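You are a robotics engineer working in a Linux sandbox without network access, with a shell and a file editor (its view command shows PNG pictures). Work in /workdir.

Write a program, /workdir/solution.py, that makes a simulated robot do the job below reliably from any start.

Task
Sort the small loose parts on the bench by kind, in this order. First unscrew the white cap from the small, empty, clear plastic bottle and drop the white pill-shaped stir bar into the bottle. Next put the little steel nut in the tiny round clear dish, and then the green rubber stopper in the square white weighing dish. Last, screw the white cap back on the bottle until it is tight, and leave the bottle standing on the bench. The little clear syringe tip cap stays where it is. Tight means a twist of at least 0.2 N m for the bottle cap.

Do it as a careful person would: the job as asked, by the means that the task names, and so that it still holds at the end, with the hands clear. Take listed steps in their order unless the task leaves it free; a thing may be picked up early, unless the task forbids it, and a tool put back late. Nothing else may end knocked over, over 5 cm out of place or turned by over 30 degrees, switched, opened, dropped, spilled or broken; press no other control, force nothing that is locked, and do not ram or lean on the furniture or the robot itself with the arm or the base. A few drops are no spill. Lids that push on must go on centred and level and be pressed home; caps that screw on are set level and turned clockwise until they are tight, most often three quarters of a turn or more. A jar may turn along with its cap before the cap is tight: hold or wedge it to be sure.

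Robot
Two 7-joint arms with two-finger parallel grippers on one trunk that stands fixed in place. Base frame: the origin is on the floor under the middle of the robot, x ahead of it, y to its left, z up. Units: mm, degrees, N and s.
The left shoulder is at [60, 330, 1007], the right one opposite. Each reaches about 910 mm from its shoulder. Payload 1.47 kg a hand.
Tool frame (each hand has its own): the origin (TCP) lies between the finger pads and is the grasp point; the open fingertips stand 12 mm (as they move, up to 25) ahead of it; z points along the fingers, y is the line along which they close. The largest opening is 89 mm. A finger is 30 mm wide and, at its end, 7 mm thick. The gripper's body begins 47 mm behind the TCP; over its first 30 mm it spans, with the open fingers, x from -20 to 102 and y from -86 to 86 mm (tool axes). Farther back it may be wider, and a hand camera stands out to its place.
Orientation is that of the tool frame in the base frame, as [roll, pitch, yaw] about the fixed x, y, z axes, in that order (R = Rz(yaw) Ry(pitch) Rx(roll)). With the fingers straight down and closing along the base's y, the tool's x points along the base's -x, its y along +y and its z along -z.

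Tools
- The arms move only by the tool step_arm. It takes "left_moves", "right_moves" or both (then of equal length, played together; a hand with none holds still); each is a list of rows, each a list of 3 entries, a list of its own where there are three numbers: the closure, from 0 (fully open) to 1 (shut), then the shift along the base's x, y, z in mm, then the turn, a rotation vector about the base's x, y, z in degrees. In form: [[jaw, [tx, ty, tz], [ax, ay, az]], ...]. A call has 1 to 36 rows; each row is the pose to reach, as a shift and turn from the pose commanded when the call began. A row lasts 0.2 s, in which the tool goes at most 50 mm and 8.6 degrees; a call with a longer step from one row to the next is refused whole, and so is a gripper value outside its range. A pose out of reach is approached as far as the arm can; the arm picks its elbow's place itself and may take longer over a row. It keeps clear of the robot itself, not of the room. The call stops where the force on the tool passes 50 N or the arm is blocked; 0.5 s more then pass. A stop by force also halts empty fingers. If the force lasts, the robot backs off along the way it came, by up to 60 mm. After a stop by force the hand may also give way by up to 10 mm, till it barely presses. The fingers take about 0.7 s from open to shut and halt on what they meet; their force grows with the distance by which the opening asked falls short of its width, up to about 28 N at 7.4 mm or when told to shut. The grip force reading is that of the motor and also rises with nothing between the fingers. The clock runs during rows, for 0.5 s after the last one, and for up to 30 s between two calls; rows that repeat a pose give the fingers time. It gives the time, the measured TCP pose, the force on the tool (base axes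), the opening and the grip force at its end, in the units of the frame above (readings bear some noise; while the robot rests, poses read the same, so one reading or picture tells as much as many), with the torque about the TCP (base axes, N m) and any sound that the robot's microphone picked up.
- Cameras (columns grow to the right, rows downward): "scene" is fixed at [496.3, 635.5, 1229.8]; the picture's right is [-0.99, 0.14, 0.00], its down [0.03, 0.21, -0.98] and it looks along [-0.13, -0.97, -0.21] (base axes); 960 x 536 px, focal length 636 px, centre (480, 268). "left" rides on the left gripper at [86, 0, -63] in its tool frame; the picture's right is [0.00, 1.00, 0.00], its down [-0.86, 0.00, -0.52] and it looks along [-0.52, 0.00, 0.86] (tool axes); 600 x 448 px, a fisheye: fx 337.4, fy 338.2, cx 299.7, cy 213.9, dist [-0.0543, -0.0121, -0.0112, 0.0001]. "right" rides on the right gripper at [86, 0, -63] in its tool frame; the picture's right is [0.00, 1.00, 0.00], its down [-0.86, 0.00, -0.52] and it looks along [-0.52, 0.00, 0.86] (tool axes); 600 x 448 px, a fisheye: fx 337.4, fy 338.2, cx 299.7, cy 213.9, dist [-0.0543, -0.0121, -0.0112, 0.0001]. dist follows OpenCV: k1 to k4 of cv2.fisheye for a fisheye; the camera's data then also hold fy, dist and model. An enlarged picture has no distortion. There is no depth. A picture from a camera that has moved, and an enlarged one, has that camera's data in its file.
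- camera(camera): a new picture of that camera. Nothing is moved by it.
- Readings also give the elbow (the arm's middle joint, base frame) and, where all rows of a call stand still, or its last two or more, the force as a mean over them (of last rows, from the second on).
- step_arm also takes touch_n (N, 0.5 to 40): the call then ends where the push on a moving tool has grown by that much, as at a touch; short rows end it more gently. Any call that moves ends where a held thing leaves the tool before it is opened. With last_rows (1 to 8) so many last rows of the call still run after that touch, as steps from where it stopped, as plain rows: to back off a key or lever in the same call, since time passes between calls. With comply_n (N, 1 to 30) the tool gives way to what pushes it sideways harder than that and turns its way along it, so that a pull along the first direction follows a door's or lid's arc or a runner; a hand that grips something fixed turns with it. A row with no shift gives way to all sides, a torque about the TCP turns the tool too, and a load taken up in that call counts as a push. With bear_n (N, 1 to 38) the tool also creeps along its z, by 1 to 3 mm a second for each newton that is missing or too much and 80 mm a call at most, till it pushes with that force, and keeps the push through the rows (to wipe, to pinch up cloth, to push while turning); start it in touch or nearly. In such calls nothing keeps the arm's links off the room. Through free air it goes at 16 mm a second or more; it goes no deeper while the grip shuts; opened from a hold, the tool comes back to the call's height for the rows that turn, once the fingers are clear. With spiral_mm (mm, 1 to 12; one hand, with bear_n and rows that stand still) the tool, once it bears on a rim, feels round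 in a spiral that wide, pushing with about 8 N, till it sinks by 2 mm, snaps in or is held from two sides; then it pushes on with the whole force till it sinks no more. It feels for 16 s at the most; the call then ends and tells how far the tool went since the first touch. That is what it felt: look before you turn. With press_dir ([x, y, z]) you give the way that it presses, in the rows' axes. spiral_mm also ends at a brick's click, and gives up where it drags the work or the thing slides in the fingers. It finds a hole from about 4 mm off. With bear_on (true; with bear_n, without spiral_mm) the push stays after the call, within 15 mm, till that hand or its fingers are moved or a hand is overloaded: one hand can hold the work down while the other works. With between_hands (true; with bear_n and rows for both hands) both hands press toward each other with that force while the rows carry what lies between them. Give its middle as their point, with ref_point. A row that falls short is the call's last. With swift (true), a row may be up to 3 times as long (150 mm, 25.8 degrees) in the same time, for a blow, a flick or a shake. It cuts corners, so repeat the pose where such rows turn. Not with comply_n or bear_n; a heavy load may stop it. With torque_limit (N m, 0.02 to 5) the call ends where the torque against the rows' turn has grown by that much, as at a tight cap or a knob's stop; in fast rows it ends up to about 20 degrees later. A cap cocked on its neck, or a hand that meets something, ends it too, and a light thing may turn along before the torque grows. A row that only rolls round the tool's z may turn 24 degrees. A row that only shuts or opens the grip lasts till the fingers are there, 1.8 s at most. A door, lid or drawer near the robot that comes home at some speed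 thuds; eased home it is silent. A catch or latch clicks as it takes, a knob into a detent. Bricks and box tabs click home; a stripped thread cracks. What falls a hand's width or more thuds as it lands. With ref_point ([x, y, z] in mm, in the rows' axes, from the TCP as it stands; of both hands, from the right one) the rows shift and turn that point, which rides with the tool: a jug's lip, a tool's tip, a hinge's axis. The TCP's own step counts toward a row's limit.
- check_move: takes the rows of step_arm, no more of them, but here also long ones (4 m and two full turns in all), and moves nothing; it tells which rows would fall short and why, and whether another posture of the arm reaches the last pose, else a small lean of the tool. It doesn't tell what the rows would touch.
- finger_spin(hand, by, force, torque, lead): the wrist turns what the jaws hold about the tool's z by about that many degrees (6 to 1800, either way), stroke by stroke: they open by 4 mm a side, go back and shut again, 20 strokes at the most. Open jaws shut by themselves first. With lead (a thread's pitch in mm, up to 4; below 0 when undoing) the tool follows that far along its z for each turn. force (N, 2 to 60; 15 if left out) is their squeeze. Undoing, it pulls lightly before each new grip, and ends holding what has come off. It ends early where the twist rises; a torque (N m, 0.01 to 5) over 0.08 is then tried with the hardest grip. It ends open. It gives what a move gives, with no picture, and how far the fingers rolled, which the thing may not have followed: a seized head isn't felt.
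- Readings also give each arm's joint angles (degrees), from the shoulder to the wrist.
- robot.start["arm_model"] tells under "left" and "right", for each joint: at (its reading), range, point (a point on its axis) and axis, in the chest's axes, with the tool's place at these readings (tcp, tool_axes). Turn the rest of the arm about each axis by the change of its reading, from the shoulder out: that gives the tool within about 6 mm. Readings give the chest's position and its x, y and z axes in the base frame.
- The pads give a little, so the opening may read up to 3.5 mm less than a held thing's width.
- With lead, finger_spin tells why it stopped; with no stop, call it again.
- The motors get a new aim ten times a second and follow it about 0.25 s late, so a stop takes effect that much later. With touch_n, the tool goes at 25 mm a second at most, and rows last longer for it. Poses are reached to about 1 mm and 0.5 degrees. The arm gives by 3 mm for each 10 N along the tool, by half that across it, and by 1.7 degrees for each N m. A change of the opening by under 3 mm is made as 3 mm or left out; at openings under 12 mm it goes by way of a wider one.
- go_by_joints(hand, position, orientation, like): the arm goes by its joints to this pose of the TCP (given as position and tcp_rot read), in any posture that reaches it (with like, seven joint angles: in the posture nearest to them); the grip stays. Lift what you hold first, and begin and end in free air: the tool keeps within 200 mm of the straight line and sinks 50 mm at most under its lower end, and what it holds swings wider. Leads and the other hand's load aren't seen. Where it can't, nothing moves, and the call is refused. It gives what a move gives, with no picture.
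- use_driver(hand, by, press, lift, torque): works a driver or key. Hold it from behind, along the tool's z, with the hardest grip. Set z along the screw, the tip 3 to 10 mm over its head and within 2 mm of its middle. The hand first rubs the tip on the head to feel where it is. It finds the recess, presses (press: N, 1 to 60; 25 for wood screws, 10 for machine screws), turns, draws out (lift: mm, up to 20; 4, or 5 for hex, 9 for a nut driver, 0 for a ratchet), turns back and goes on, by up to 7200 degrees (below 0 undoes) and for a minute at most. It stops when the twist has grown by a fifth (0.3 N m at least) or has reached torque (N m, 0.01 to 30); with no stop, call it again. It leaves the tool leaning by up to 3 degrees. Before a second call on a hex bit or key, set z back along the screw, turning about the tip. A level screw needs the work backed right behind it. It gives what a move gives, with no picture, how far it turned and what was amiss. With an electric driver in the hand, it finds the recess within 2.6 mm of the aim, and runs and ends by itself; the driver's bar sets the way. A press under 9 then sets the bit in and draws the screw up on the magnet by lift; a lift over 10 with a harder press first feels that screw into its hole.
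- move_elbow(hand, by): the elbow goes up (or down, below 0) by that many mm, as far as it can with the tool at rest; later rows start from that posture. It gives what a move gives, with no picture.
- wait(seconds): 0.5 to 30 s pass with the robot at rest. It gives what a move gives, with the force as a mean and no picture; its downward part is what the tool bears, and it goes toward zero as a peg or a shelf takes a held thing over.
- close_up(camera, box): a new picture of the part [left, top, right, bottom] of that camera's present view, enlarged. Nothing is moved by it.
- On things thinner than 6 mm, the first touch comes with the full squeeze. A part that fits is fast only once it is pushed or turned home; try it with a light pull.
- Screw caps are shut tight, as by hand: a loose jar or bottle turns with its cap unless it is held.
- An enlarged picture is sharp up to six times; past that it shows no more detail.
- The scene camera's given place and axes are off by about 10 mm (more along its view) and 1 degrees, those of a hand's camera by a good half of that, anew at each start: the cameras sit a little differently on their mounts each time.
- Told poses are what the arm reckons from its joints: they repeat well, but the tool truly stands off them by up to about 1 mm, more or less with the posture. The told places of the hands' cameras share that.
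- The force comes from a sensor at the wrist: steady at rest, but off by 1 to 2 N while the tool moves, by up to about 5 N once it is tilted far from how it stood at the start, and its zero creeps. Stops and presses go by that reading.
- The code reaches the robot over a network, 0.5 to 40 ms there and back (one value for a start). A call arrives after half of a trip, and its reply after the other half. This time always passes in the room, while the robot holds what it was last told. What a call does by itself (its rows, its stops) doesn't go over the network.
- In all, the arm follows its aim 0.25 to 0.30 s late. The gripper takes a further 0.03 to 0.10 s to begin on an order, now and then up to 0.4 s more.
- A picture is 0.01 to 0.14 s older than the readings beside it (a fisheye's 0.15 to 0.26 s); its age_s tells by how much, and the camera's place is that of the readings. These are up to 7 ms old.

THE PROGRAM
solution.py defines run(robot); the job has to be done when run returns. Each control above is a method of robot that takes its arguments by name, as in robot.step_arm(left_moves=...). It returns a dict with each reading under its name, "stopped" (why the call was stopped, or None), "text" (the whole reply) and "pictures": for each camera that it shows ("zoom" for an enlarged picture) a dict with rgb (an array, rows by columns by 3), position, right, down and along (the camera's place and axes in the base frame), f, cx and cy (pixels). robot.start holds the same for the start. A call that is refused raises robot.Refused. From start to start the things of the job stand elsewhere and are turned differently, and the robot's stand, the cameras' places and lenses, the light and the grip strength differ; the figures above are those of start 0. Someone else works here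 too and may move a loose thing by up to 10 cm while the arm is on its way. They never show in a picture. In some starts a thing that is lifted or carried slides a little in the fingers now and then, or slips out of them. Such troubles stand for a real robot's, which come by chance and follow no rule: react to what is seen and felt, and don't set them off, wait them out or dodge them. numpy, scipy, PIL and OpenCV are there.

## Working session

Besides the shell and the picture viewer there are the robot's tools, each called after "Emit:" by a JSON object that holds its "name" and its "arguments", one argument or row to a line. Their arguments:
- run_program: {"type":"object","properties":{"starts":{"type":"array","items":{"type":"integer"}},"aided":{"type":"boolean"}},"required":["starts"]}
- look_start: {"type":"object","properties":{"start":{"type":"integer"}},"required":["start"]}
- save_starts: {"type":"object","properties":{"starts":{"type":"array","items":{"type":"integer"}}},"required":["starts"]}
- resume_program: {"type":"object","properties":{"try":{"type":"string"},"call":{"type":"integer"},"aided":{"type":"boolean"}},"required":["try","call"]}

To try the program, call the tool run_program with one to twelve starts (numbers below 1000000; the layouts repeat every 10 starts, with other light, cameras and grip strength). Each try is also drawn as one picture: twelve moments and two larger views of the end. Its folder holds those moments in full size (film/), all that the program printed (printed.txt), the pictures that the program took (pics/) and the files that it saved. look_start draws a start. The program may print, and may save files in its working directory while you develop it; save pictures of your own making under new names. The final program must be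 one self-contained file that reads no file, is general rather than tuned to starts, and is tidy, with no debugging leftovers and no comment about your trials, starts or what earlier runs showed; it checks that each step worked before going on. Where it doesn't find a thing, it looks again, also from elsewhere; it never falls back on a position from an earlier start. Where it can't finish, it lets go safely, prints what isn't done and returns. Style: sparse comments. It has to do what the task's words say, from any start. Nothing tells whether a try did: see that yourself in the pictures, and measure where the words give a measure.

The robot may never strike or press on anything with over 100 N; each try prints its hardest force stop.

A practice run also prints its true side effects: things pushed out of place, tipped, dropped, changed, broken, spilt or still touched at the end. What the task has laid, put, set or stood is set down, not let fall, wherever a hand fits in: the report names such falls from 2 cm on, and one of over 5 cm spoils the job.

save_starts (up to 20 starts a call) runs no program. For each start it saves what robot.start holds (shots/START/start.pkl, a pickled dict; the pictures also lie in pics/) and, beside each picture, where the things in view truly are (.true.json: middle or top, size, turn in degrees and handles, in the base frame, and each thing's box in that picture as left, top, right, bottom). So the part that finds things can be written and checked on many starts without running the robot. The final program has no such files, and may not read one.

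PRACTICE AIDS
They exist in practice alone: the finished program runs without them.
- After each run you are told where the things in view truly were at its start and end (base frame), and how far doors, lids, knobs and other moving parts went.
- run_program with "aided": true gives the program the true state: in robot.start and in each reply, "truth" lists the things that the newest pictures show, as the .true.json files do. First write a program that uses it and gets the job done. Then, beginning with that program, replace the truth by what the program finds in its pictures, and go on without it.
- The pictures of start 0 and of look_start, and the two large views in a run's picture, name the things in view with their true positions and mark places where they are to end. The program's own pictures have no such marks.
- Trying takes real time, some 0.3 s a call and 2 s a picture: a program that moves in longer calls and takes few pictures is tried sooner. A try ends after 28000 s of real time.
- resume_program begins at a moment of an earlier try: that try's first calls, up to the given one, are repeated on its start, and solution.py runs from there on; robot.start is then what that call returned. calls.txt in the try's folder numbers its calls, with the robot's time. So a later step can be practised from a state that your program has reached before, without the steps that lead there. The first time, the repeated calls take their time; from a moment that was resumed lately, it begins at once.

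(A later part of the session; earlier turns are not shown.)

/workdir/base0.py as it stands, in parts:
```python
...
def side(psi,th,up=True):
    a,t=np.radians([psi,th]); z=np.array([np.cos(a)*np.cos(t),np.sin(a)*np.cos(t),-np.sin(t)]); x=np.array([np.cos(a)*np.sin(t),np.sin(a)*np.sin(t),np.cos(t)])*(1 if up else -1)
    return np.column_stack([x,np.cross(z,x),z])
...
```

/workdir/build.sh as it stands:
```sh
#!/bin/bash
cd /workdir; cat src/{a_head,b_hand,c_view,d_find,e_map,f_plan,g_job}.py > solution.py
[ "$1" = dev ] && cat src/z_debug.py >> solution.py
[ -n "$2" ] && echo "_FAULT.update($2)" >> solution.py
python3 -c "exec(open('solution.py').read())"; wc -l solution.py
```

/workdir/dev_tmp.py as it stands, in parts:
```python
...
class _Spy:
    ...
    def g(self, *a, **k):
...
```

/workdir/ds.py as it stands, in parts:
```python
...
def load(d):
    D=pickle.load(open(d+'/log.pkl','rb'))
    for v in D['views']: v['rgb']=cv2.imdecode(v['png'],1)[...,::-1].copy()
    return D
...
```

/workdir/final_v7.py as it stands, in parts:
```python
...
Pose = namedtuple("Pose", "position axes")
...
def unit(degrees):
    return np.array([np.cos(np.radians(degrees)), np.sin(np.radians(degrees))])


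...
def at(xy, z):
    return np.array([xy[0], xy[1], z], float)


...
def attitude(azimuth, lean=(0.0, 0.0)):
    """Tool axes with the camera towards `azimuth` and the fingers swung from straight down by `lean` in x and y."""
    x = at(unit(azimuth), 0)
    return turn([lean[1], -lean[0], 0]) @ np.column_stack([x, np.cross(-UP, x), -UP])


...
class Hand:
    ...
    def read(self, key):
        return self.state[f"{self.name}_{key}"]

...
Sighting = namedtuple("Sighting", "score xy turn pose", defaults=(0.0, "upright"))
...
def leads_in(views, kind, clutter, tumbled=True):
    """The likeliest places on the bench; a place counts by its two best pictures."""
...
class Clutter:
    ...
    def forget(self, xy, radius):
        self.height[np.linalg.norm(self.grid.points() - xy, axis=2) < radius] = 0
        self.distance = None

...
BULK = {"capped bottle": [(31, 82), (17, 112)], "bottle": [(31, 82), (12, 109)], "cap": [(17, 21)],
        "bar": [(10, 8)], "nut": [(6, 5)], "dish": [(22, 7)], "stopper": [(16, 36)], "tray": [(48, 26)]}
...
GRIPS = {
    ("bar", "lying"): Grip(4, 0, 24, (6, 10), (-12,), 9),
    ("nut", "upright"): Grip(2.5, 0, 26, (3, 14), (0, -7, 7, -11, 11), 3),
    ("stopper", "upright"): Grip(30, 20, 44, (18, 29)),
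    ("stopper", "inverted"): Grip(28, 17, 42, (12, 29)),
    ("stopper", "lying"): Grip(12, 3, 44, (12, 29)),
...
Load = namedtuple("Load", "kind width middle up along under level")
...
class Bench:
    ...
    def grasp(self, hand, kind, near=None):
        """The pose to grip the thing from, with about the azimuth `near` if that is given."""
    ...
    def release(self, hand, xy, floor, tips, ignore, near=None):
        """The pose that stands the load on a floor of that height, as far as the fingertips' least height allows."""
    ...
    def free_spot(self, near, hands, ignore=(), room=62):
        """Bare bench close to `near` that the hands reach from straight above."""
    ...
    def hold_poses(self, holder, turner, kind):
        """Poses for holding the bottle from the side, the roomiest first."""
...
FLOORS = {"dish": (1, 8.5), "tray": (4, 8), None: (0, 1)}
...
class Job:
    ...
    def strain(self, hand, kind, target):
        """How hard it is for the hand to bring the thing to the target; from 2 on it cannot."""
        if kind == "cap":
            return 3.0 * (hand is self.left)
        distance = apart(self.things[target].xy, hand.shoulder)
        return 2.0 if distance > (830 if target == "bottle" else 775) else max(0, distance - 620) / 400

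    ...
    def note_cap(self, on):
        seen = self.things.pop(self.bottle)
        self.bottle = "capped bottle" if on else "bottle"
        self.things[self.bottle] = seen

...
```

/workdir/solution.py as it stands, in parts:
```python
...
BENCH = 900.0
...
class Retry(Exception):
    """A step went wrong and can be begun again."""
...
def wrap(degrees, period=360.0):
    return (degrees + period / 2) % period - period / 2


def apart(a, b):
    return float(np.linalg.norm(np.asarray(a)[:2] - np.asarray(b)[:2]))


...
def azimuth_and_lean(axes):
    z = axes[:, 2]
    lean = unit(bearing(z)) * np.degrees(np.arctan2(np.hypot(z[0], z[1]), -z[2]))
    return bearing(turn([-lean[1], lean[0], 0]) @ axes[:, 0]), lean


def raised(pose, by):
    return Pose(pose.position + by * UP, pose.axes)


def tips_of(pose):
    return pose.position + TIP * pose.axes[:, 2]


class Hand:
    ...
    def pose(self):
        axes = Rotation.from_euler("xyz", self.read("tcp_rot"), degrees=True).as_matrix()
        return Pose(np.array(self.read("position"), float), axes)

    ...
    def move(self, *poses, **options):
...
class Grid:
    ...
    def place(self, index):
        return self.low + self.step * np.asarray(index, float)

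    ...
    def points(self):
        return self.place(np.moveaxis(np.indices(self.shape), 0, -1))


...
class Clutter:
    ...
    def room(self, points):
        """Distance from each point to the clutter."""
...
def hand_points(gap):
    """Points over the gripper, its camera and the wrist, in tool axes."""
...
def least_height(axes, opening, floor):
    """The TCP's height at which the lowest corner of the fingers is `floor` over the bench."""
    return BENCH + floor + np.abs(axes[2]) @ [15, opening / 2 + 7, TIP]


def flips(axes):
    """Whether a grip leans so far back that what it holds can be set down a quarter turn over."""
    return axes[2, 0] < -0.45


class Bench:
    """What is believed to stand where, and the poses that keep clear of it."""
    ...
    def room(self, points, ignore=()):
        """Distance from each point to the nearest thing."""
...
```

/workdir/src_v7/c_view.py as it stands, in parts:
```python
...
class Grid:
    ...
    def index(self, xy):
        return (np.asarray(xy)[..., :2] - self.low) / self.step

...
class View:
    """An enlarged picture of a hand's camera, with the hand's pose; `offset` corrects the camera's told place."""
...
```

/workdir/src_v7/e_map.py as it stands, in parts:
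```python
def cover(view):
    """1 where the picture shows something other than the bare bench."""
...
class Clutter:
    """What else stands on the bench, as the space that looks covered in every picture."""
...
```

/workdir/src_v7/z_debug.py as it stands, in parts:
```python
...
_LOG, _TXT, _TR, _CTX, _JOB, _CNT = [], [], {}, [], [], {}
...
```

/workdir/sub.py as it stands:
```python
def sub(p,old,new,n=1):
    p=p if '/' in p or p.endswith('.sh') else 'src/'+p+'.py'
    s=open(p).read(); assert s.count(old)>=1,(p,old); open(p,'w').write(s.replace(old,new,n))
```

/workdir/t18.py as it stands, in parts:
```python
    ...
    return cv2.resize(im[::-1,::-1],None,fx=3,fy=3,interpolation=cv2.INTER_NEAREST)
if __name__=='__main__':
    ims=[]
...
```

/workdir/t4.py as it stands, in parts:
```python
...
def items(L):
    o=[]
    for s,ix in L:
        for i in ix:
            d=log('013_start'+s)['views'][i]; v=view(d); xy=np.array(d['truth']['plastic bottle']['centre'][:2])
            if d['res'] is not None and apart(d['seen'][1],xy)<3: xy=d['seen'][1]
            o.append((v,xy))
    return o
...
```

```bash
cd /workdir && sed -n 1,25p t18.py; cat runs/044_start276/pics/004_zoom.json | head -c 600; echo; cat > t30.py <<'EOF'
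# clutter maps of final-build runs, from their saved pictures
import sys,json,glob; from lv import *
def views_of(r):
    out=[]
    for n in (4,6,9,11,14,16):
        p=f'/workdir/runs/{r}/pics/{n:03d}_zoom'; j=json.load(open(p+'.json'))
        d={k:(np.array(v) if isinstance(v,list) else v) for k,v in j.items()}; d['rgb']=cv2.imread(p+'.png')[...,::-1]
        out.append(View(d,88.9,np.zeros(3)))
    return out
def show(c):
    im=cv2.applyColorMap(np.clip(c.height*1.85,0,255).astype(np.uint8),cv2.COLORMAP_JET); im[c.height==0]=255
    return cv2.resize(im[::-1,::-1],None,fx=3,fy=3,interpolation=cv2.INTER_NEAREST)
if __name__=='__main__':
    ims=[]
    for r in sys.argv[1:]:
        c=Clutter(views_of(r.replace('_','_start'))); ims.append(show(c))
        i0,j0=c.grid.index([720,-280]).astype(int)
        print(r); print(c.height[i0:i0+24:2,j0:j0+30:2].astype(int))
    cv2.imwrite('v/a.png',np.vstack(ims))
EOF
python3 t30.py 044_276 038_266
```

```text
# t18.py run... : rebuild the clutter map from the survey views and draw it
import sys; from lv import *
def survey_views(run):
    L=log(run)['views']; offs={}
    for d in L:
        if 'off' in d: offs.setdefault(d['h'],d['off'])
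    return [view(dict(d,off=offs.get(d['h'],np.zeros(3)))) for d in L[:12:2]]
def pic(c):
    h=c.height; im=cv2.applyColorMap(np.clip(h*255/136,0,255).astype(np.uint8),cv2.COLORMAP_JET); im[h==0]=255
    return cv2.resize(im[::-1,::-1],None,fx=3,fy=3,interpolation=cv2.INTER_NEAREST)
if __name__=='__main__':
    ims=[]
    for r in sys.argv[1:]:
        c=Clutter(survey_views(r.replace('_','_start'))); im=pic(c); cv2.putText(im,r,(5,25),0,0.8,(0,0,0),2); ims.append(im[100:])
    cv2.imwrite('v/a.png',np.vstack(ims))
{"position": [572.2, 350.2, 1292.4], "right": [-0.0029, -1.0, -0.001], "down": [-0.9938, 0.0027, 0.1108], "along": [-0.1108, 0.0013, -0.9938], "f": 503.2, "cx": 300.4, "cy": 344.3, "age_s": 0.193}
044_276
[[  0   0   0   0   0   0   0   0   0   0   0   0   0   0   0]
 [  0   0   0   0   0   0   0   0   0   0   0   0   0   0   0]
 [  0   0   0   0   0   0   0   0   0   0   0   0   0   0   0]
 [  0   0   0   0   0   0   0   0   0   0   0  28   0   0   0]
 [  0   0   0  28   0   0   0   0   0   0   0   0   0   0   0]
 [  0   0   0   0   0   0   0   0   0   0   0   0   0   0   0]
 [  0   0   0   0   0   0   0   0   0   0   0   0   0   0   0]
 [  0   0   0   0   0   0   0   0   0   0   0   0   0   0   0]
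 [  0   0  28  24   0   0   0   0   0   0   0   0  56  56 136]
 [  0   0  40  40  40  40  40 136 136 136 136 136 136 136 136]
 [  0  40  40  40  40  40 136 136 136 136 136 136 136 136 136]
 [  0  40  40  40  40  40 136 136 136 136 136 136 136 136 136]]
038_266
[[  0   0   0   0   0   0   0   0   0   0   0   0   0   0   0]
 [  0   0   0   0   0   0   0   0   0   0   0   0   0   0   0]
 [  0   0   0   0   0   0   0   0   0   0   0  28   0   0   0]
 [  0   0   0   0  28  28  28  24  24  24  24  28  28   0   0]
 [  0   0   0  40  40  24   0   0   0   0   0  24  28   0   0]
 [  0   0   0  48  48  24   0   0   0   0   0  24  16   0   0]
 [  0   0   0  48  48  16   0   0   0   0   0  24  16  16  16]
 [  0   0   0  48  48  16   0   0   0   0   0  24  16  16  16]
 [  0   0  48 136 136  16  16  16 136 136 136 136 136 136 136]
 [  0   0 136 136 136 136 136 136 136 136 136 136 136 136 136]
 [  0   0 136 136 136 136 136 136 136 136 136 136 136 136 136]
 [  0   0 136 136 136 136 136 136 136 136 136 136 136 136 136]]
```

```bash
cd /workdir && cat > t31.py <<'EOF'
from t30 import *
vs=views_of(sys.argv[1].replace('_','_start')); ims=[]
for v in vs[1::2]:
    m=cover(v); im=v.rgb[...,::-1].astype(np.uint8).copy()
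    cs,_=cv2.findContours(m.astype(np.uint8),cv2.RETR_LIST,cv2.CHAIN_APPROX_NONE); cv2.drawContours(im,cs,-1,(0,0,255),1); ims.append(im)
top=np.hstack([cv2.resize(i,(600,600)) for i in ims])
cv2.imwrite('v/b.png',top)
EOF
python3 t31.py 044_276
```

```text
(no output)
```

View /workdir/v/b.png

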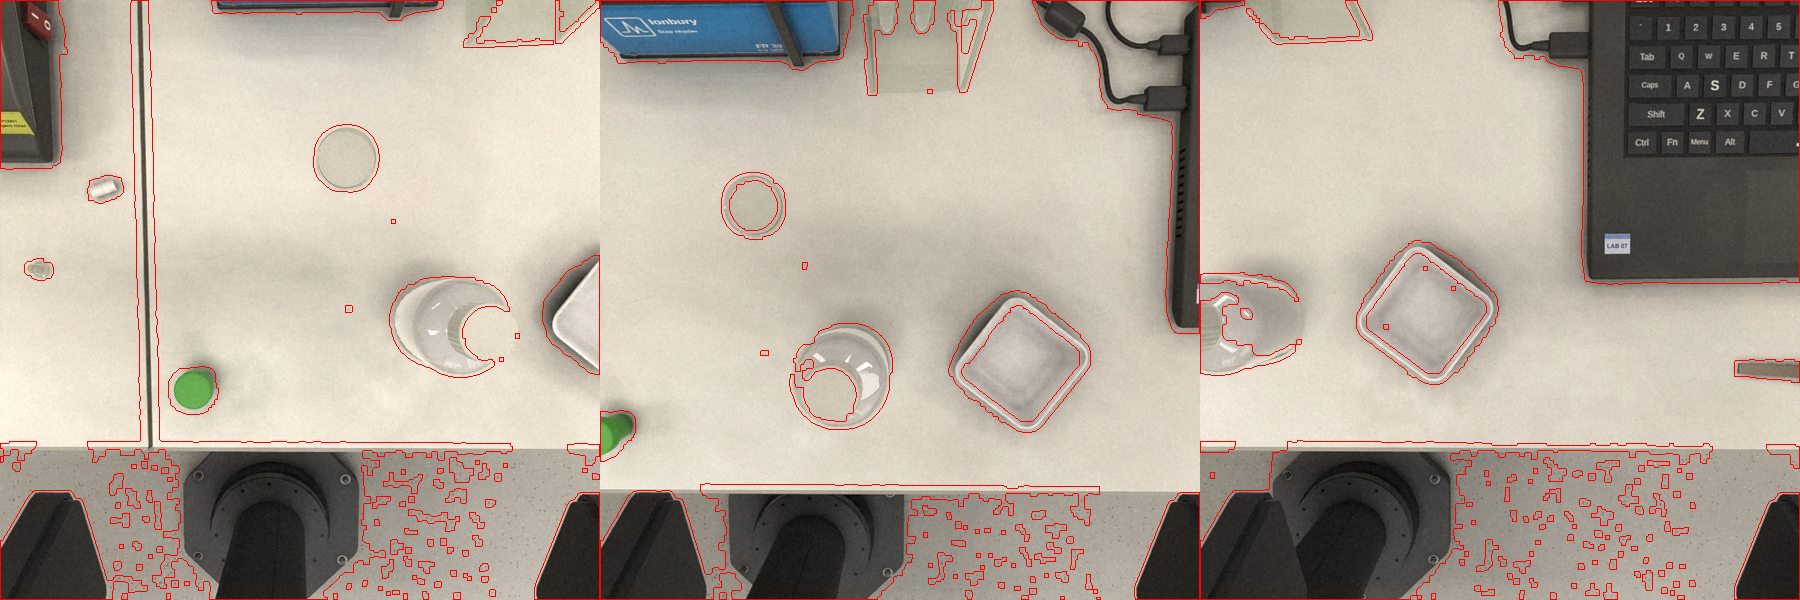

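View /workdir/v/a.png

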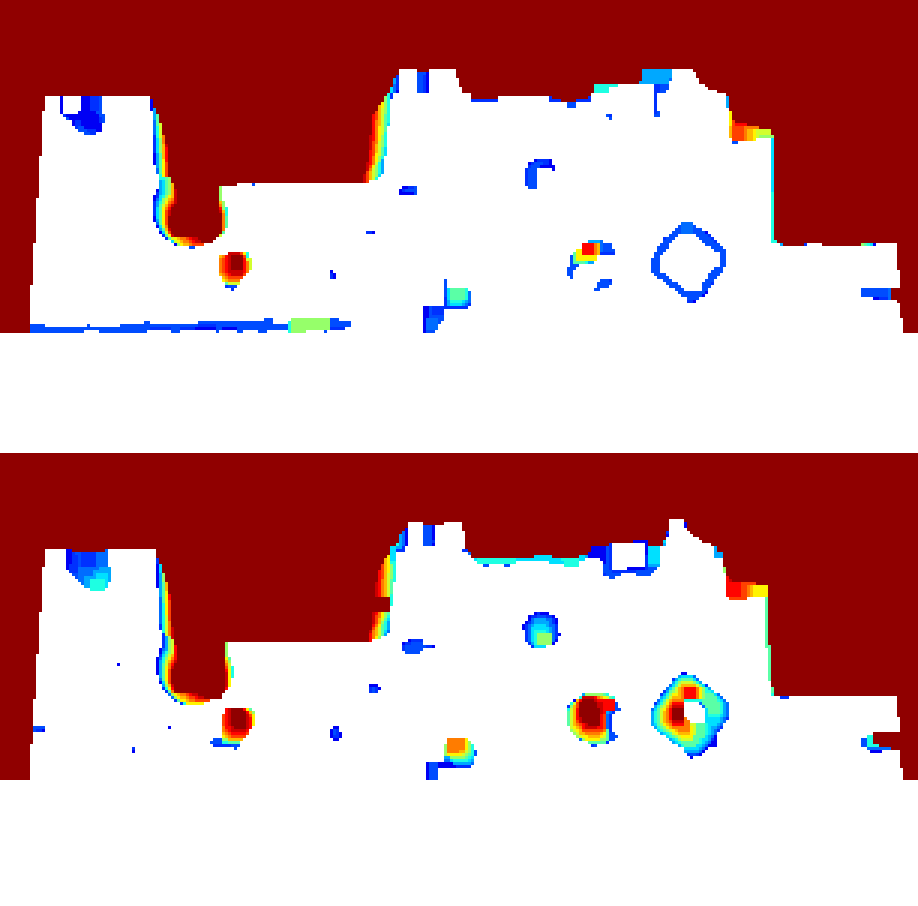

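```bash
cd /workdir && diff -rq src src_v7; python3 - <<'EOF'
from sub import sub
sub('a_head','''class Failed(Exception):''','''class Miss(Retry):
    """A hand has met something or missed its grip; it may do better from another side."""

    def __init__(self, hand, words):
        super().__init__(words)
        self.place, self.azimuth = tips_of(hand.aim), hand.azimuth


class Failed(Exception):''')
sub('b_hand','raise Retry(f"the {self.name} hand met something")','raise Miss(self, f"the {self.name} hand met something")')
sub('b_hand','raise Retry(f"the {self.name} hand fell short")','raise Miss(self, f"the {self.name} hand fell short")')
sub('f_plan','''        self.misses = []  # azimuths from which a grasp has just failed
''','''        self.misses = []
''')
sub('f_plan','''    def crowding(self, pose, points, ignore):
        """0 for a pose with room to spare, over 1 for one that may touch; low points weigh more."""
        placed = pose.position + points @ pose.axes.T
        tight = np.maximum(0, 1 - self.room(placed, ignore) / 22) ** 2
        return tight.max() + tight @ np.interp(placed[:, 2] - BENCH, [20, 60], [0.06, 0.01])
''','''    def missed(self, xy, azimuth):
        """How often a hand has failed at this place from about this side."""
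        return sum(apart(xy, miss.place) < 45 and abs(wrap(azimuth - miss.azimuth)) < 25 for miss in self.misses)

    def crowding(self, pose, points, ignore):
        """0 for a pose with room to spare, over 1 for one that may touch; low points weigh more."""
        placed = pose.position + points @ pose.axes.T
        tight = np.maximum(0, 1 - self.room(placed, ignore) / 22) ** 2
        margin = self.clutter.room(placed[points[:, 0] > 60]).min()  # clear things may stand out beyond the map
        weights = np.interp(placed[:, 2] - BENCH, [20, 60], [0.06, 0.01])
        return tight.max() + tight @ weights + 0.12 * max(0, 1 - margin / 70)
''')
sub('f_plan','''                effort += 0.0004 * abs(wrap(azimuth - hand.azimuth))
''','''                effort += 0.0004 * abs(wrap(azimuth - hand.azimuth)) + 0.5 * self.missed(xy, azimuth)
''')
sub('f_plan','''            azimuth, height = azimuth_and_lean(axes)[0], least_height(axes, grip.opening, grip.tips)
            price = 0.5 * sum(abs(wrap(azimuth - miss)) < 25 for miss in self.misses)
            if kind == "cap" and seen.pose == "lying":
                price += 0.9 * (not flips(axes)) + 0.4 * (abs(wrap(azimuth - seen.turn)) > 90)
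            elif kind == "cap":
                price += 0.6 * (axes[2, 2] > -0.999)
''','''            azimuth, height = azimuth_and_lean(axes)[0], least_height(axes, grip.opening, grip.tips)
            if kind == "cap" and seen.pose == "lying":
                price = 0.9 * (not flips(axes)) + 0.4 * (abs(wrap(azimuth - seen.turn)) > 90)
            else:
                price = 0.6 * (kind == "cap" and axes[2, 2] > -0.999)
''')
sub('f_plan','''        cost += 0.5 * np.linalg.norm(places - near, axis=1) + 0.25 * reach + 1000 * (reach > 635)
''','''        cost += 0.5 * np.linalg.norm(places - near, axis=1) + 0.25 * reach + 1000 * (reach > 635)
        cost += sum(2 * np.maximum(0, room - np.linalg.norm(places - miss.place[:2], axis=1)) for miss in self.misses)
''')
sub('f_plan','''                effort = 0.003 * abs(abs(swing) - 32) + 0.15 * (swing < 0)
''','''                effort = 0.003 * abs(abs(swing) - 32) + 0.15 * (swing < 0) + 0.5 * self.missed(xy, heading)
''')
sub('g_job','raise Retry(f"the fingers landed on something beside the {kind}")','raise Miss(hand, f"the fingers landed on something beside the {kind}")')
sub('g_job','''        self.bench.misses.append(hand.azimuth)
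''','')
sub('g_job','raise Retry(f"the fingers missed the {kind}")','raise Miss(hand, f"the fingers missed the {kind}")')
sub('g_job','''        self.bench.misses = []
''','')
sub('g_job','''        hand.move(raised(pose, min(60, hand.aim.position[2] - height)), raised(pose, 18), step=35)
''','''        hand.move(raised(pose, min(60, hand.aim.position[2] - height)), step=35)
        hand.move(raised(pose, 18), touch_n=4)
''')
sub('g_job','raise Retry(f"something is in the way of the {load.kind}")','raise Miss(hand, f"something is in the way of the {load.kind}")')
sub('g_job','''                print(f"{mishap}; trying again")
''','''                print(f"{mishap}; trying again")
                if isinstance(mishap, Miss):
                    self.bench.misses.append(mishap)
''')
EOF
./build.sh; cp solution.py v8_try.py; cp final_v7.py solution.py; awk 'length>120' v8_try.py; grep -h -o '"name": "microtube rack"[^}]*' shots/*/pics/*.true.json | sort | uniq -c | sort -rn | head; python3 - <<'EOF'
import json,glob
for p in sorted(glob.glob('/workdir/shots/*/pics/*.true.json')):
    t=json.load(open(p)); t=t if isinstance(t,list) else t['things']
    for x in t:
        if 'rack' in x['name']: print(p.split('/')[3],x['name'],x.get('centre'),x.get('size'),x.get('yaw'))
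EOF
```

```text
1392 solution.py
```

```bash
cd /workdir && cat > t32.py <<'EOF'
# plans of v7 and v8 side by side on saved surveys
import sys,json,pickle,cv2,numpy as np,types
from multiprocessing import Pool
def load(f):
    m=types.ModuleType('m'); exec(open(f).read(),m.__dict__); return m
A,B=load('final_v7.py'),load('v8_try.py')
def views_of(m,r):
    out=[]
    for n in (4,6,9,11,14,16):
        p=f'/workdir/runs/{r}/pics/{n:03d}_zoom'; j=json.load(open(p+'.json'))
        d={k:(np.array(v) if isinstance(v,list) else v) for k,v in j.items()}; d['rgb']=cv2.imread(p+'.png')[...,::-1]
        out.append(m.View(d,88.9,np.zeros(3)))
    return out
def one(r):
    st=pickle.load(open('shots/0/start.pkl','rb')); rob=types.SimpleNamespace(start=st); L=[]
    vs=views_of(A,r); c=A.Clutter(vs); things={}
    for k in ("capped bottle","bar","nut","dish","stopper","tray"):
        l=A.leads_in(vs,k,c,tumbled=False)
        if l: things[k]=l[0]; c.forget(l[0].xy,A.BULK[k][0][0]*1.3+10)
    for m in (A,B):
        j=m.Job(rob); b=j.bench; b.clutter=c; b.things.update(things); o={}
        for h in j.hands: h.aim=h.home
        def d(p,h): 
            if p.pose is None: return 'none'
            az,ln=m.azimuth_and_lean(p.pose.axes); return f'{h.name[0]} az{az:.0f} ln{np.linalg.norm(ln):.0f} c{p.cost:.2f}'
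        hp=b.hold_poses(j.left,j.right,'capped bottle')[0]; hd=m.azimuth_and_lean(hp.axes)[0]; o['hold']=f'{hd:.0f}'
        xy=things['capped bottle'].xy
        b.holding_arm=[(m.Sighting(1,xy-back*m.unit(hd)),*s,0) for back,*s in m.HOLDING_ARM]
        R=j.right; R.aim=m.Pose(m.at(xy,1050),m.attitude(hd+30)); R.load=m.Load('cap',32.4,np.array([0,0,17.]),-m.UP,np.array([1.,0,0]),14,True)
        sp=b.free_spot(xy,[R]); o['lay']=f'{sp.round()} '+d(b.release(R,sp,0,1,[None]),R); b.things['cap']=m.Sighting(1,sp); R.load=None; R.aim=R.home
        o['cap']=d(b.grasp(R,'cap'),R); b.holding_arm=[]; j.note_cap(False)
        for k,t in (('bar','bottle'),('nut','dish'),('stopper','tray')):
            h=min(j.hands,key=lambda h:b.grasp(h,k).cost+j.strain(h,k,t)); p=b.grasp(h,k); o[k]=d(p,h)
            if t!='bottle' and p.pose is not None:
                pos,ax=p.pose; g=m.GRIPS[k,b.things[k].pose]; h.aim=p.pose
                h.load=m.Load(k,g.widths[1]-3,ax.T@(m.at(b.things[k].xy,900+g.middle)-pos)*[1,0,1],ax.T@m.UP,ax.T@np.array([1,0,0]),g.middle,True)
                del b.things[k]; o[t]=d(b.release(h,b.things[t].xy,*m.FLOORS[t],[t]),h); h.load=None; h.aim=h.home
        L.append(o)
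    return r+'\n'+'\n'.join(f'   {k:8}{L[0][k]:38}{L[1].get(k)}' for k in L[0] if L[0][k].split(' c')[0]!=str(L[1].get(k)).split(' c')[0] or k=='lay')
if __name__=='__main__':
    with Pool(8) as p: print('\n'.join(p.map(one,[f'044_start{n}' for n in range(270,280)]+['038_start266','037_start256'])))
EOF
python3 t32.py
```

```text
044_start270
   lay     [ 563. -310.] r az40 ln0 c0.04        [ 563. -310.] r az110 ln0 c0.05
   bar     r az0 ln0 c0.27                       r az0 ln12 c0.32
044_start271
   lay     [ 619. -300.] r az60 ln0 c0.05        [ 619. -300.] r az-130 ln0 c0.08
   cap     r az60 ln0 c0.02                      r az140 ln0 c0.07
044_start272
   lay     [ 473. -280.] r az-50 ln0 c0.04       [ 473. -280.] r az-100 ln0 c0.07
   cap     r az-50 ln0 c0.06                     r az-100 ln0 c0.08
044_start273
   lay     [ 541. -290.] r az30 ln0 c0.00        [ 541. -290.] r az30 ln0 c0.00
   dish    l az90 ln4 c0.08                      l az-150 ln4 c0.11
044_start274
   lay     [ 515. -320.] r az30 ln0 c0.02        [ 515. -320.] r az30 ln0 c0.04
044_start275
   lay     [ 575. -250.] r az30 ln0 c0.00        [ 575. -250.] r az30 ln0 c0.00
044_start276
   lay     [ 663. -220.] r az-20 ln0 c0.01       [ 663. -220.] r az110 ln0 c0.04
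   nut     r az-30 ln0 c0.05                     r az-40 ln0 c0.11
   dish    r az-50 ln0 c0.01                     r az-80 ln0 c0.02
044_start277
   lay     [ 545. -250.] r az0 ln0 c0.00         [ 545. -250.] r az0 ln0 c0.00
   nut     l az-90 ln0 c0.00                     r az90 ln0 c0.00
   dish    l az-80 ln0 c0.01                     r az90 ln0 c0.00
044_start278
   lay     [ 637. -250.] r az20 ln0 c0.00        [ 637. -250.] r az60 ln0 c0.02
   bar     r az-10 ln0 c0.04                     r az170 ln0 c0.05
   dish    l az-20 ln0 c0.09                     l az-30 ln0 c0.11
   stopper r az110 ln0 c0.01                     r az120 ln0 c0.03
044_start279
   lay     [ 495. -100.] r az10 ln0 c0.00        [ 495. -100.] r az10 ln0 c0.00
   dish    l az70 ln0 c0.04                      l az-110 ln0 c0.04
   tray    r az-10 ln0 c0.01                     r az80 ln0 c0.03
038_start266
   lay     [ 661. -230.] r az-30 ln0 c0.02       [ 661. -230.] r az100 ln0 c0.03
   nut     r az110 ln0 c0.01                     r az140 ln0 c0.02
037_start256
   lay     [ 661. -240.] r az-30 ln0 c0.02       [ 661. -240.] r az100 ln0 c0.04
   nut     r az110 ln0 c0.01                     r az140 ln0 c0.02
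```

```bash
cd /workdir && python3 - <<'EOF'
from sub import sub
sub('f_plan','0.12 * max(0, 1 - margin / 70)','0.1 * np.clip(2 - margin / 25, 0, 1)')
sub('./t32.py',"return f'{h.name[0]} az{az:.0f} ln{np.linalg.norm(ln):.0f} c{p.cost:.2f}'","P=m.hand_points(33); P=P[P[:,0]>60]; return f'{h.name[0]} az{az:.0f} ln{np.linalg.norm(ln):.0f} c{p.cost:.2f} m{c.room(p.pose.position+P@p.pose.axes.T).min():.0f}'")
EOF
./build.sh; cp solution.py v8_try.py; cp final_v7.py solution.py; python3 t32.py
```

```text
1392 solution.py
044_start270
   lay     [ 563. -310.] r az40 ln0 c0.04 m50    [ 563. -310.] r az40 ln0 c0.04 m50
   bar     r az0 ln0 c0.27 m37                   r az0 ln8 c0.29 m50
044_start271
   lay     [ 619. -300.] r az60 ln0 c0.05 m20    [ 619. -300.] r az-130 ln0 c0.06 m59
   cap     r az60 ln0 c0.02 m20                  r az140 ln0 c0.07 m126
044_start272
   lay     [ 473. -280.] r az-50 ln0 c0.04 m29   [ 473. -280.] r az-90 ln0 c0.06 m52
   cap     r az-50 ln0 c0.06 m29                 r az-90 ln0 c0.08 m52
   nut     l az-60 ln0 c1.19 m30                 l az-70 ln0 c1.27 m31
044_start273
   lay     [ 541. -290.] r az30 ln0 c0.00 m126   [ 541. -290.] r az30 ln0 c0.00 m126
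   dish    l az90 ln4 c0.08 m24                  l az-150 ln4 c0.11 m102
044_start274
   lay     [ 515. -320.] r az30 ln0 c0.02 m59    [ 515. -320.] r az30 ln0 c0.02 m59
044_start275
   lay     [ 575. -250.] r az30 ln0 c0.00 m97    [ 575. -250.] r az30 ln0 c0.00 m97
044_start276
   lay     [ 663. -220.] r az-20 ln0 c0.01 m26   [ 663. -220.] r az110 ln0 c0.04 m115
   nut     r az-30 ln0 c0.05 m21                 r az-50 ln0 c0.10 m54
   dish    r az-50 ln0 c0.01 m27                 r az-70 ln0 c0.01 m63
044_start277
   lay     [ 545. -250.] r az0 ln0 c0.00 m107    [ 545. -250.] r az0 ln0 c0.00 m107
044_start278
   lay     [ 637. -250.] r az20 ln0 c0.00 m27    [ 637. -250.] r az50 ln0 c0.01 m52
   bar     r az-10 ln0 c0.04 m39                 r az170 ln0 c0.05 m131
   stopper r az110 ln0 c0.01 m44                 r az120 ln0 c0.01 m62
044_start279
   lay     [ 495. -100.] r az10 ln0 c0.00 m90    [ 495. -100.] r az10 ln0 c0.00 m90
   bar     r az30 ln16 c0.12 m23                 r az30 ln28 c0.21 m46
   dish    l az70 ln0 c0.04 m24                  l az-120 ln0 c0.04 m60
   tray    r az-10 ln0 c0.01 m35                 r az70 ln0 c0.02 m63
038_start266
   lay     [ 661. -230.] r az-30 ln0 c0.02 m21   [ 661. -230.] r az100 ln0 c0.03 m100
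   nut     r az110 ln0 c0.01 m26                 r az130 ln0 c0.02 m64
037_start256
   lay     [ 661. -240.] r az-30 ln0 c0.02 m25   [ 661. -240.] r az100 ln0 c0.04 m105
   nut     r az110 ln0 c0.01 m27                 r az130 ln0 c0.02 m65
```

```bash
cd /workdir && python3 - <<'EOF'
from sub import sub
sub('f_plan','0.1 * np.clip(2 - margin / 25, 0, 1)','0.06 * np.clip(2 - margin / 25, 0, 1)')
EOF
./build.sh; cp solution.py v8_try.py; cp final_v7.py solution.py; python3 t32.py
```

```text
1392 solution.py
044_start270
   lay     [ 563. -310.] r az40 ln0 c0.04 m50    [ 563. -310.] r az40 ln0 c0.04 m50
   bar     r az0 ln0 c0.27 m37                   r az0 ln8 c0.29 m50
044_start271
   lay     [ 619. -300.] r az60 ln0 c0.05 m20    [ 619. -300.] r az-120 ln0 c0.06 m47
   cap     r az60 ln0 c0.02 m20                  r az140 ln0 c0.07 m126
044_start272
   lay     [ 473. -280.] r az-50 ln0 c0.04 m29   [ 473. -280.] r az-90 ln0 c0.06 m52
   cap     r az-50 ln0 c0.06 m29                 r az-90 ln0 c0.08 m52
   nut     l az-60 ln0 c1.19 m30                 l az-70 ln0 c1.23 m31
044_start273
   lay     [ 541. -290.] r az30 ln0 c0.00 m126   [ 541. -290.] r az30 ln0 c0.00 m126
   dish    l az90 ln4 c0.08 m24                  l az110 ln4 c0.11 m42
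044_start274
   lay     [ 515. -320.] r az30 ln0 c0.02 m59    [ 515. -320.] r az30 ln0 c0.02 m59
044_start275
   lay     [ 575. -250.] r az30 ln0 c0.00 m97    [ 575. -250.] r az30 ln0 c0.00 m97
044_start276
   lay     [ 663. -220.] r az-20 ln0 c0.01 m26   [ 663. -220.] r az-30 ln0 c0.03 m43
   nut     r az-30 ln0 c0.05 m21                 r az-40 ln0 c0.09 m36
   dish    r az-50 ln0 c0.01 m27                 r az-70 ln0 c0.01 m63
044_start277
   lay     [ 545. -250.] r az0 ln0 c0.00 m107    [ 545. -250.] r az0 ln0 c0.00 m107
044_start278
   lay     [ 637. -250.] r az20 ln0 c0.00 m27    [ 637. -250.] r az50 ln0 c0.01 m52
   bar     r az-10 ln0 c0.04 m39                 r az170 ln0 c0.05 m131
   stopper r az110 ln0 c0.01 m44                 r az120 ln0 c0.01 m62
044_start279
   lay     [ 495. -100.] r az10 ln0 c0.00 m90    [ 495. -100.] r az10 ln0 c0.00 m90
   dish    l az70 ln0 c0.04 m24                  l az-120 ln0 c0.04 m60
   tray    r az-10 ln0 c0.01 m35                 r az70 ln0 c0.02 m63
038_start266
   lay     [ 661. -230.] r az-30 ln0 c0.02 m21   [ 661. -230.] r az100 ln0 c0.03 m100
   nut     r az110 ln0 c0.01 m26                 r az130 ln0 c0.02 m64
037_start256
   lay     [ 661. -240.] r az-30 ln0 c0.02 m25   [ 661. -240.] r az100 ln0 c0.04 m105
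   nut     r az110 ln0 c0.01 m27                 r az130 ln0 c0.02 m65
```

```bash
cd /workdir && python3 - <<'EOF'
from sub import sub
sub('f_plan','0.06 * np.clip(2 - margin / 25, 0, 1)','0.12 * max(0, 1 - margin / 70)')
EOF
./build.sh dev; python3 - <<'EOF'
s=open('/workdir/solution.py').read()
# recovery test: no preference for margin, and the first lay-aside is forced onto the rack
s=s.replace('0.12 * max(0, 1 - margin / 70)','0.0 * margin')
s+='''
_fs = Bench.free_spot
def _f(self, near, hands, ignore=(), room=62):
    r = _fs(self, near, hands, ignore, room)
    if 'forced' not in _CNT and not ignore:
        _CNT['forced'] = 1; r = np.array([672., -220.]); _TXT.append('!!! TEST spot by the rack')
    return r
Bench.free_spot = _f
'''
open('/workdir/solution.py','w').write(s)
EOF
```

```text
1502 solution.py
```

Emit:
{"name": "run_program", "arguments": {
  "starts": [276,266],
  "aided": true
}}

```text
start 276: the program ran to its end; ended at 331 s after 202 calls; force stops 0; side effects: none; picture: runs/049_start276/film.png
truly, at the start (base frame, mm): plastic bottle middle [553.0, -168.0, 954.0], turned 103.0 degrees; magnetic stir bar middle [649.0, 78.0, 904.0], turned 109.0 degrees; steel nut middle [527.0, 176.0, 902.0], turned -176.0 degrees; small clear dish middle [671.0, -99.0, 903.0], turned 75.0 degrees; rubber stopper middle [505.0, 9.0, 918.0], turned 150.0 degrees; weighing dish middle [558.0, -294.0, 913.0], turned -127.0 degrees; bottle cap middle [553.0, -168.0, 1002.0], turned 103.0 degrees; tube cap middle [541.0, 310.0, 993.0], turned -110.0 degrees
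truly, at the end (base frame, mm): plastic bottle middle [555.0, -167.0, 954.0], turned 103.0 degrees; magnetic stir bar middle [552.0, -164.0, 913.0], turned 51.0 degrees; steel nut middle [670.0, -100.0, 906.0], turned 166.0 degrees; small clear dish middle [671.0, -99.0, 903.0], turned 75.0 degrees; rubber stopper middle [560.0, -295.0, 922.0], turned 150.0 degrees; weighing dish middle [558.0, -294.0, 913.0], turned -127.0 degrees; tube cap middle [541.0, 310.0, 993.0], turned -110.0 degrees; sample tube middle [541.0, 310.0, 948.0], turned -110.0 degrees; glass beaker middle [608.0, 363.0, 945.0], turned -115.0 degrees; tweezers arm middle [515.0, -580.0, 905.0], turned to -0.0 degrees (shut 0.0, open 3.0); tweezers middle [515.0, -588.0, 901.0], turned -93.0 degrees; rate key middle [714.0, 293.0, 945.0], slid to -0.0 (shut 0.0, open 2.0); volume key middle [714.0, 269.0, 945.0], slid to -0.0 (shut 0.0, open 2.0); stop key middle [714.0, 245.0, 945.0], slid to -0.0 (shut 0.0, open 2.0); syringe tip cap middle [590.0, 128.0, 908.0], turned -90.0 degrees; run key middle [714.0, 221.0, 945.0], slid to -0.0 (shut 0.0, open 2.0)
truly, parts that move: tweezers arm turns from 0 (shut) to 3 (open) degrees: -0 at the start, -0 to -0 on the way, -0 at the end; rate key slides from 0 (shut) to 2 (open) mm: -0 at the start, -0 to -0 on the way, -0 at the end; volume key slides from 0 (shut) to 2 (open) mm: -0 at the start, -0 to -0 on the way, -0 at the end; stop key slides from 0 (shut) to 2 (open) mm: -0 at the start, -0 to -0 on the way, -0 at the end; run key slides from 0 (shut) to 2 (open) mm: -0 at the start, -0 to -0 on the way, -0 at the end; microtube lid turns from 0 (shut) to 130 (open) degrees: -0 at the start, -0 to -0 on the way, -0 at the end; microtube lid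 turns from 0 (shut) to 130 (open) degrees: -0 at the start, -0 to -0 on the way, -0 at the end; microtube lid turns from 0 (shut) to 130 (open) degrees: -0 at the start, -0 to -0 on the way, -0 at the end
All done.

start 266: the program ran to its end; ended at 332 s after 199 calls; force stops 0; side effects: none; picture: runs/049_start266/film.png
truly, at the start (base frame, mm): plastic bottle middle [553.0, -168.0, 954.0], turned 103.0 degrees; magnetic stir bar middle [649.0, 78.0, 904.0], turned 109.0 degrees; steel nut middle [527.0, 176.0, 902.0], turned -176.0 degrees; small clear dish middle [671.0, -99.0, 903.0], turned 75.0 degrees; rubber stopper middle [505.0, 9.0, 918.0], turned 150.0 degrees; weighing dish middle [558.0, -294.0, 913.0], turned -127.0 degrees; bottle cap middle [553.0, -168.0, 1002.0], turned 103.0 degrees; tube cap middle [541.0, 310.0, 993.0], turned -110.0 degrees
truly, at the end (base frame, mm): plastic bottle middle [551.0, -168.0, 954.0], turned 103.0 degrees; steel nut middle [669.0, -98.0, 906.0], turned -164.0 degrees; small clear dish middle [671.0, -99.0, 903.0], turned 75.0 degrees; rubber stopper middle [559.0, -293.0, 922.0], turned 150.0 degrees; weighing dish middle [558.0, -294.0, 913.0], turned -127.0 degrees; tube cap middle [541.0, 310.0, 993.0], turned -110.0 degrees; sample tube middle [541.0, 310.0, 948.0], turned -110.0 degrees; glass beaker middle [608.0, 363.0, 945.0], turned -115.0 degrees; tweezers arm middle [515.0, -580.0, 905.0], turned to -0.0 degrees (shut 0.0, open 3.0); tweezers middle [515.0, -588.0, 901.0], turned -92.0 degrees; rate key middle [714.0, 293.0, 945.0], slid to -0.0 (shut 0.0, open 2.0); volume key middle [714.0, 269.0, 945.0], slid to -0.0 (shut 0.0, open 2.0); stop key middle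 [714.0, 245.0, 945.0], slid to -0.0 (shut 0.0, open 2.0); syringe tip cap middle [590.0, 128.0, 908.0], turned -90.0 degrees; run key middle [714.0, 221.0, 945.0], slid to -0.0 (shut 0.0, open 2.0); bottle cap middle [551.0, -168.0, 1002.0], turned 62.0 degrees
truly, parts that move: tweezers arm turns from 0 (shut) to 3 (open) degrees: -0 at the start, -0 to -0 on the way, -0 at the end; rate key slides from 0 (shut) to 2 (open) mm: -0 at the start, -0 to -0 on the way, -0 at the end; volume key slides from 0 (shut) to 2 (open) mm: -0 at the start, -0 to -0 on the way, -0 at the end; stop key slides from 0 (shut) to 2 (open) mm: -0 at the start, -0 to -0 on the way, -0 at the end; run key slides from 0 (shut) to 2 (open) mm: -0 at the start, -0 to -0 on the way, -0 at the end; microtube lid turns from 0 (shut) to 130 (open) degrees: -0 at the start, -0 to -0 on the way, -0 at the end; microtube lid turns from 0 (shut) to 130 (open) degrees: -0 at the start, -0 to -0 on the way, -0 at the end; microtube lid turns from 0 (shut) to 130 (open) degrees: -0 at the start, -0 to -0 on the way, -0 at the end
All done.
```

```bash
cd /workdir && grep -A9 "TEST spot" runs/049_start276/trace.txt | cut -c1-170; cat >> solution.py <<'EOF'
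_rl = Bench.release
def _r(self, hand, xy, floor, tips, ignore, near=None):
    if 'forced2' not in _CNT:
        _CNT['forced2'] = 1; near = -17
    return _rl(self, hand, xy, floor, tips, ignore, near)
Bench.release = _r
EOF
```

```text
!!! TEST spot by the rack
set_down(r)
  carry2 None
    55 t99.8 st r [672.6, -219.7, 1000.7] az-40 ln0 g32.8 F[-0.4, 0.0, 0.2] Tz0.0   
        ~ bottle cap [673.0, -221.0, 981.0] yaw 49.0 tilt 0
    56 t100.5 st r [672.8, -219.6, 991.1] az-40 ln0 g32.8 F[-0.2, 0.1, 0.5] Tz0.0   
        ~ bottle cap [673.0, -220.0, 971.0] yaw 49.0 tilt 0
    57 t102.8 st r [672.2, -219.6, 949.1] az-40 ln0 g32.8 F[-0.3, 0.2, 0.1] Tz0.0 {'touch_n': 4}  
        ~ bottle cap [673.0, -220.0, 929.0] yaw 49.0 tilt 0
    58 t104.5 st r [672.1, -219.8, 930.4] az-40 ln0 g32.8 F[0.0, 0.1, 0.7] Tz0.0 {'touch_n': 2} stopped in row 1 (right hand): the force on the tool changed by as much as
```

Emit:
{"name": "run_program", "arguments": {
  "starts": [276,266],
  "aided": true
}}

```text
start 276: the program ran to its end; ended at 340 s after 210 calls; force stops 0; side effects: none; picture: runs/050_start276/film.png
truly, at the start (base frame, mm): plastic bottle middle [553.0, -168.0, 954.0], turned 103.0 degrees; magnetic stir bar middle [649.0, 78.0, 904.0], turned 109.0 degrees; steel nut middle [527.0, 176.0, 902.0], turned -176.0 degrees; small clear dish middle [671.0, -99.0, 903.0], turned 75.0 degrees; rubber stopper middle [505.0, 9.0, 918.0], turned 150.0 degrees; weighing dish middle [558.0, -294.0, 913.0], turned -127.0 degrees; bottle cap middle [553.0, -168.0, 1002.0], turned 103.0 degrees; tube cap middle [541.0, 310.0, 993.0], turned -110.0 degrees
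truly, at the end (base frame, mm): plastic bottle middle [555.0, -167.0, 954.0], turned 103.0 degrees; magnetic stir bar middle [536.0, -158.0, 913.0], turned -68.0 degrees; steel nut middle [670.0, -99.0, 906.0], turned 168.0 degrees; small clear dish middle [671.0, -99.0, 903.0], turned 75.0 degrees; rubber stopper middle [558.0, -294.0, 922.0], turned 150.0 degrees; weighing dish middle [558.0, -294.0, 913.0], turned -127.0 degrees; tube cap middle [541.0, 310.0, 993.0], turned -110.0 degrees; sample tube middle [541.0, 310.0, 948.0], turned -110.0 degrees; glass beaker middle [608.0, 363.0, 945.0], turned -115.0 degrees; tweezers arm middle [515.0, -580.0, 905.0], turned to -0.0 degrees (shut 0.0, open 3.0); tweezers middle [515.0, -588.0, 901.0], turned -93.0 degrees; rate key middle [714.0, 293.0, 945.0], slid to -0.0 (shut 0.0, open 2.0); volume key middle [714.0, 269.0, 945.0], slid to -0.0 (shut 0.0, open 2.0); stop key middle [714.0, 245.0, 945.0], slid to -0.0 (shut 0.0, open 2.0); syringe tip cap middle [590.0, 128.0, 908.0], turned -90.0 degrees; run key middle [714.0, 221.0, 945.0], slid to -0.0 (shut 0.0, open 2.0)
truly, parts that move: tweezers arm turns from 0 (shut) to 3 (open) degrees: -0 at the start, -0 to -0 on the way, -0 at the end; rate key slides from 0 (shut) to 2 (open) mm: -0 at the start, -0 to -0 on the way, -0 at the end; volume key slides from 0 (shut) to 2 (open) mm: -0 at the start, -0 to -0 on the way, -0 at the end; stop key slides from 0 (shut) to 2 (open) mm: -0 at the start, -0 to -0 on the way, -0 at the end; run key slides from 0 (shut) to 2 (open) mm: -0 at the start, -0 to -0 on the way, -0 at the end; microtube lid turns from 0 (shut) to 130 (open) degrees: -0 at the start, -0 to -0 on the way, -0 at the end; microtube lid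 turns from 0 (shut) to 130 (open) degrees: -0 at the start, -0 to -0 on the way, -0 at the end; microtube lid turns from 0 (shut) to 130 (open) degrees: -0 at the start, -0 to -0 on the way, -0 at the end
something is in the way of the cap; trying again
All done.

start 266: the program ran to its end; ended at 328 s after 199 calls; force stops 0; side effects: none; picture: runs/050_start266/film.png
truly, at the start (base frame, mm): plastic bottle middle [553.0, -168.0, 954.0], turned 103.0 degrees; magnetic stir bar middle [649.0, 78.0, 904.0], turned 109.0 degrees; steel nut middle [527.0, 176.0, 902.0], turned -176.0 degrees; small clear dish middle [671.0, -99.0, 903.0], turned 75.0 degrees; rubber stopper middle [505.0, 9.0, 918.0], turned 150.0 degrees; weighing dish middle [558.0, -294.0, 913.0], turned -127.0 degrees; bottle cap middle [553.0, -168.0, 1002.0], turned 103.0 degrees; tube cap middle [541.0, 310.0, 993.0], turned -110.0 degrees
truly, at the end (base frame, mm): plastic bottle middle [554.0, -167.0, 954.0], turned 103.0 degrees; steel nut middle [670.0, -98.0, 906.0], turned -162.0 degrees; small clear dish middle [671.0, -99.0, 903.0], turned 75.0 degrees; rubber stopper middle [560.0, -293.0, 922.0], turned 150.0 degrees; weighing dish middle [558.0, -294.0, 913.0], turned -127.0 degrees; tube cap middle [541.0, 310.0, 993.0], turned -110.0 degrees; sample tube middle [541.0, 310.0, 948.0], turned -110.0 degrees; glass beaker middle [608.0, 363.0, 945.0], turned -115.0 degrees; tweezers arm middle [515.0, -580.0, 905.0], turned to -0.0 degrees (shut 0.0, open 3.0); tweezers middle [515.0, -588.0, 901.0], turned -92.0 degrees; rate key middle [714.0, 293.0, 945.0], slid to -0.0 (shut 0.0, open 2.0); volume key middle [714.0, 269.0, 945.0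], slid to -0.0 (shut 0.0, open 2.0); stop key middle [714.0, 245.0, 945.0], slid to -0.0 (shut 0.0, open 2.0); syringe tip cap middle [590.0, 128.0, 908.0], turned -90.0 degrees; run key middle [714.0, 221.0, 945.0], slid to -0.0 (shut 0.0, open 2.0); bottle cap middle [554.0, -167.0, 1002.0], turned -90.0 degrees
truly, parts that move: tweezers arm turns from 0 (shut) to 3 (open) degrees: -0 at the start, -0 to -0 on the way, -0 at the end; rate key slides from 0 (shut) to 2 (open) mm: -0 at the start, -0 to -0 on the way, -0 at the end; volume key slides from 0 (shut) to 2 (open) mm: -0 at the start, -0 to -0 on the way, -0 at the end; stop key slides from 0 (shut) to 2 (open) mm: -0 at the start, -0 to -0 on the way, -0 at the end; run key slides from 0 (shut) to 2 (open) mm: -0 at the start, -0 to -0 on the way, -0 at the end; microtube lid turns from 0 (shut) to 130 (open) degrees: -0 at the start, -0 to -0 on the way, -0 at the end; microtube lid turns from 0 (shut) to 130 (open) degrees: -0 at the start, -0 to -0 on the way, -0 at the end; microtube lid turns from 0 (shut) to 130 (open) degrees: -0 at the start, -0 to -0 on the way, -0 at the end
the cap slipped out; trying again
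All done.
```

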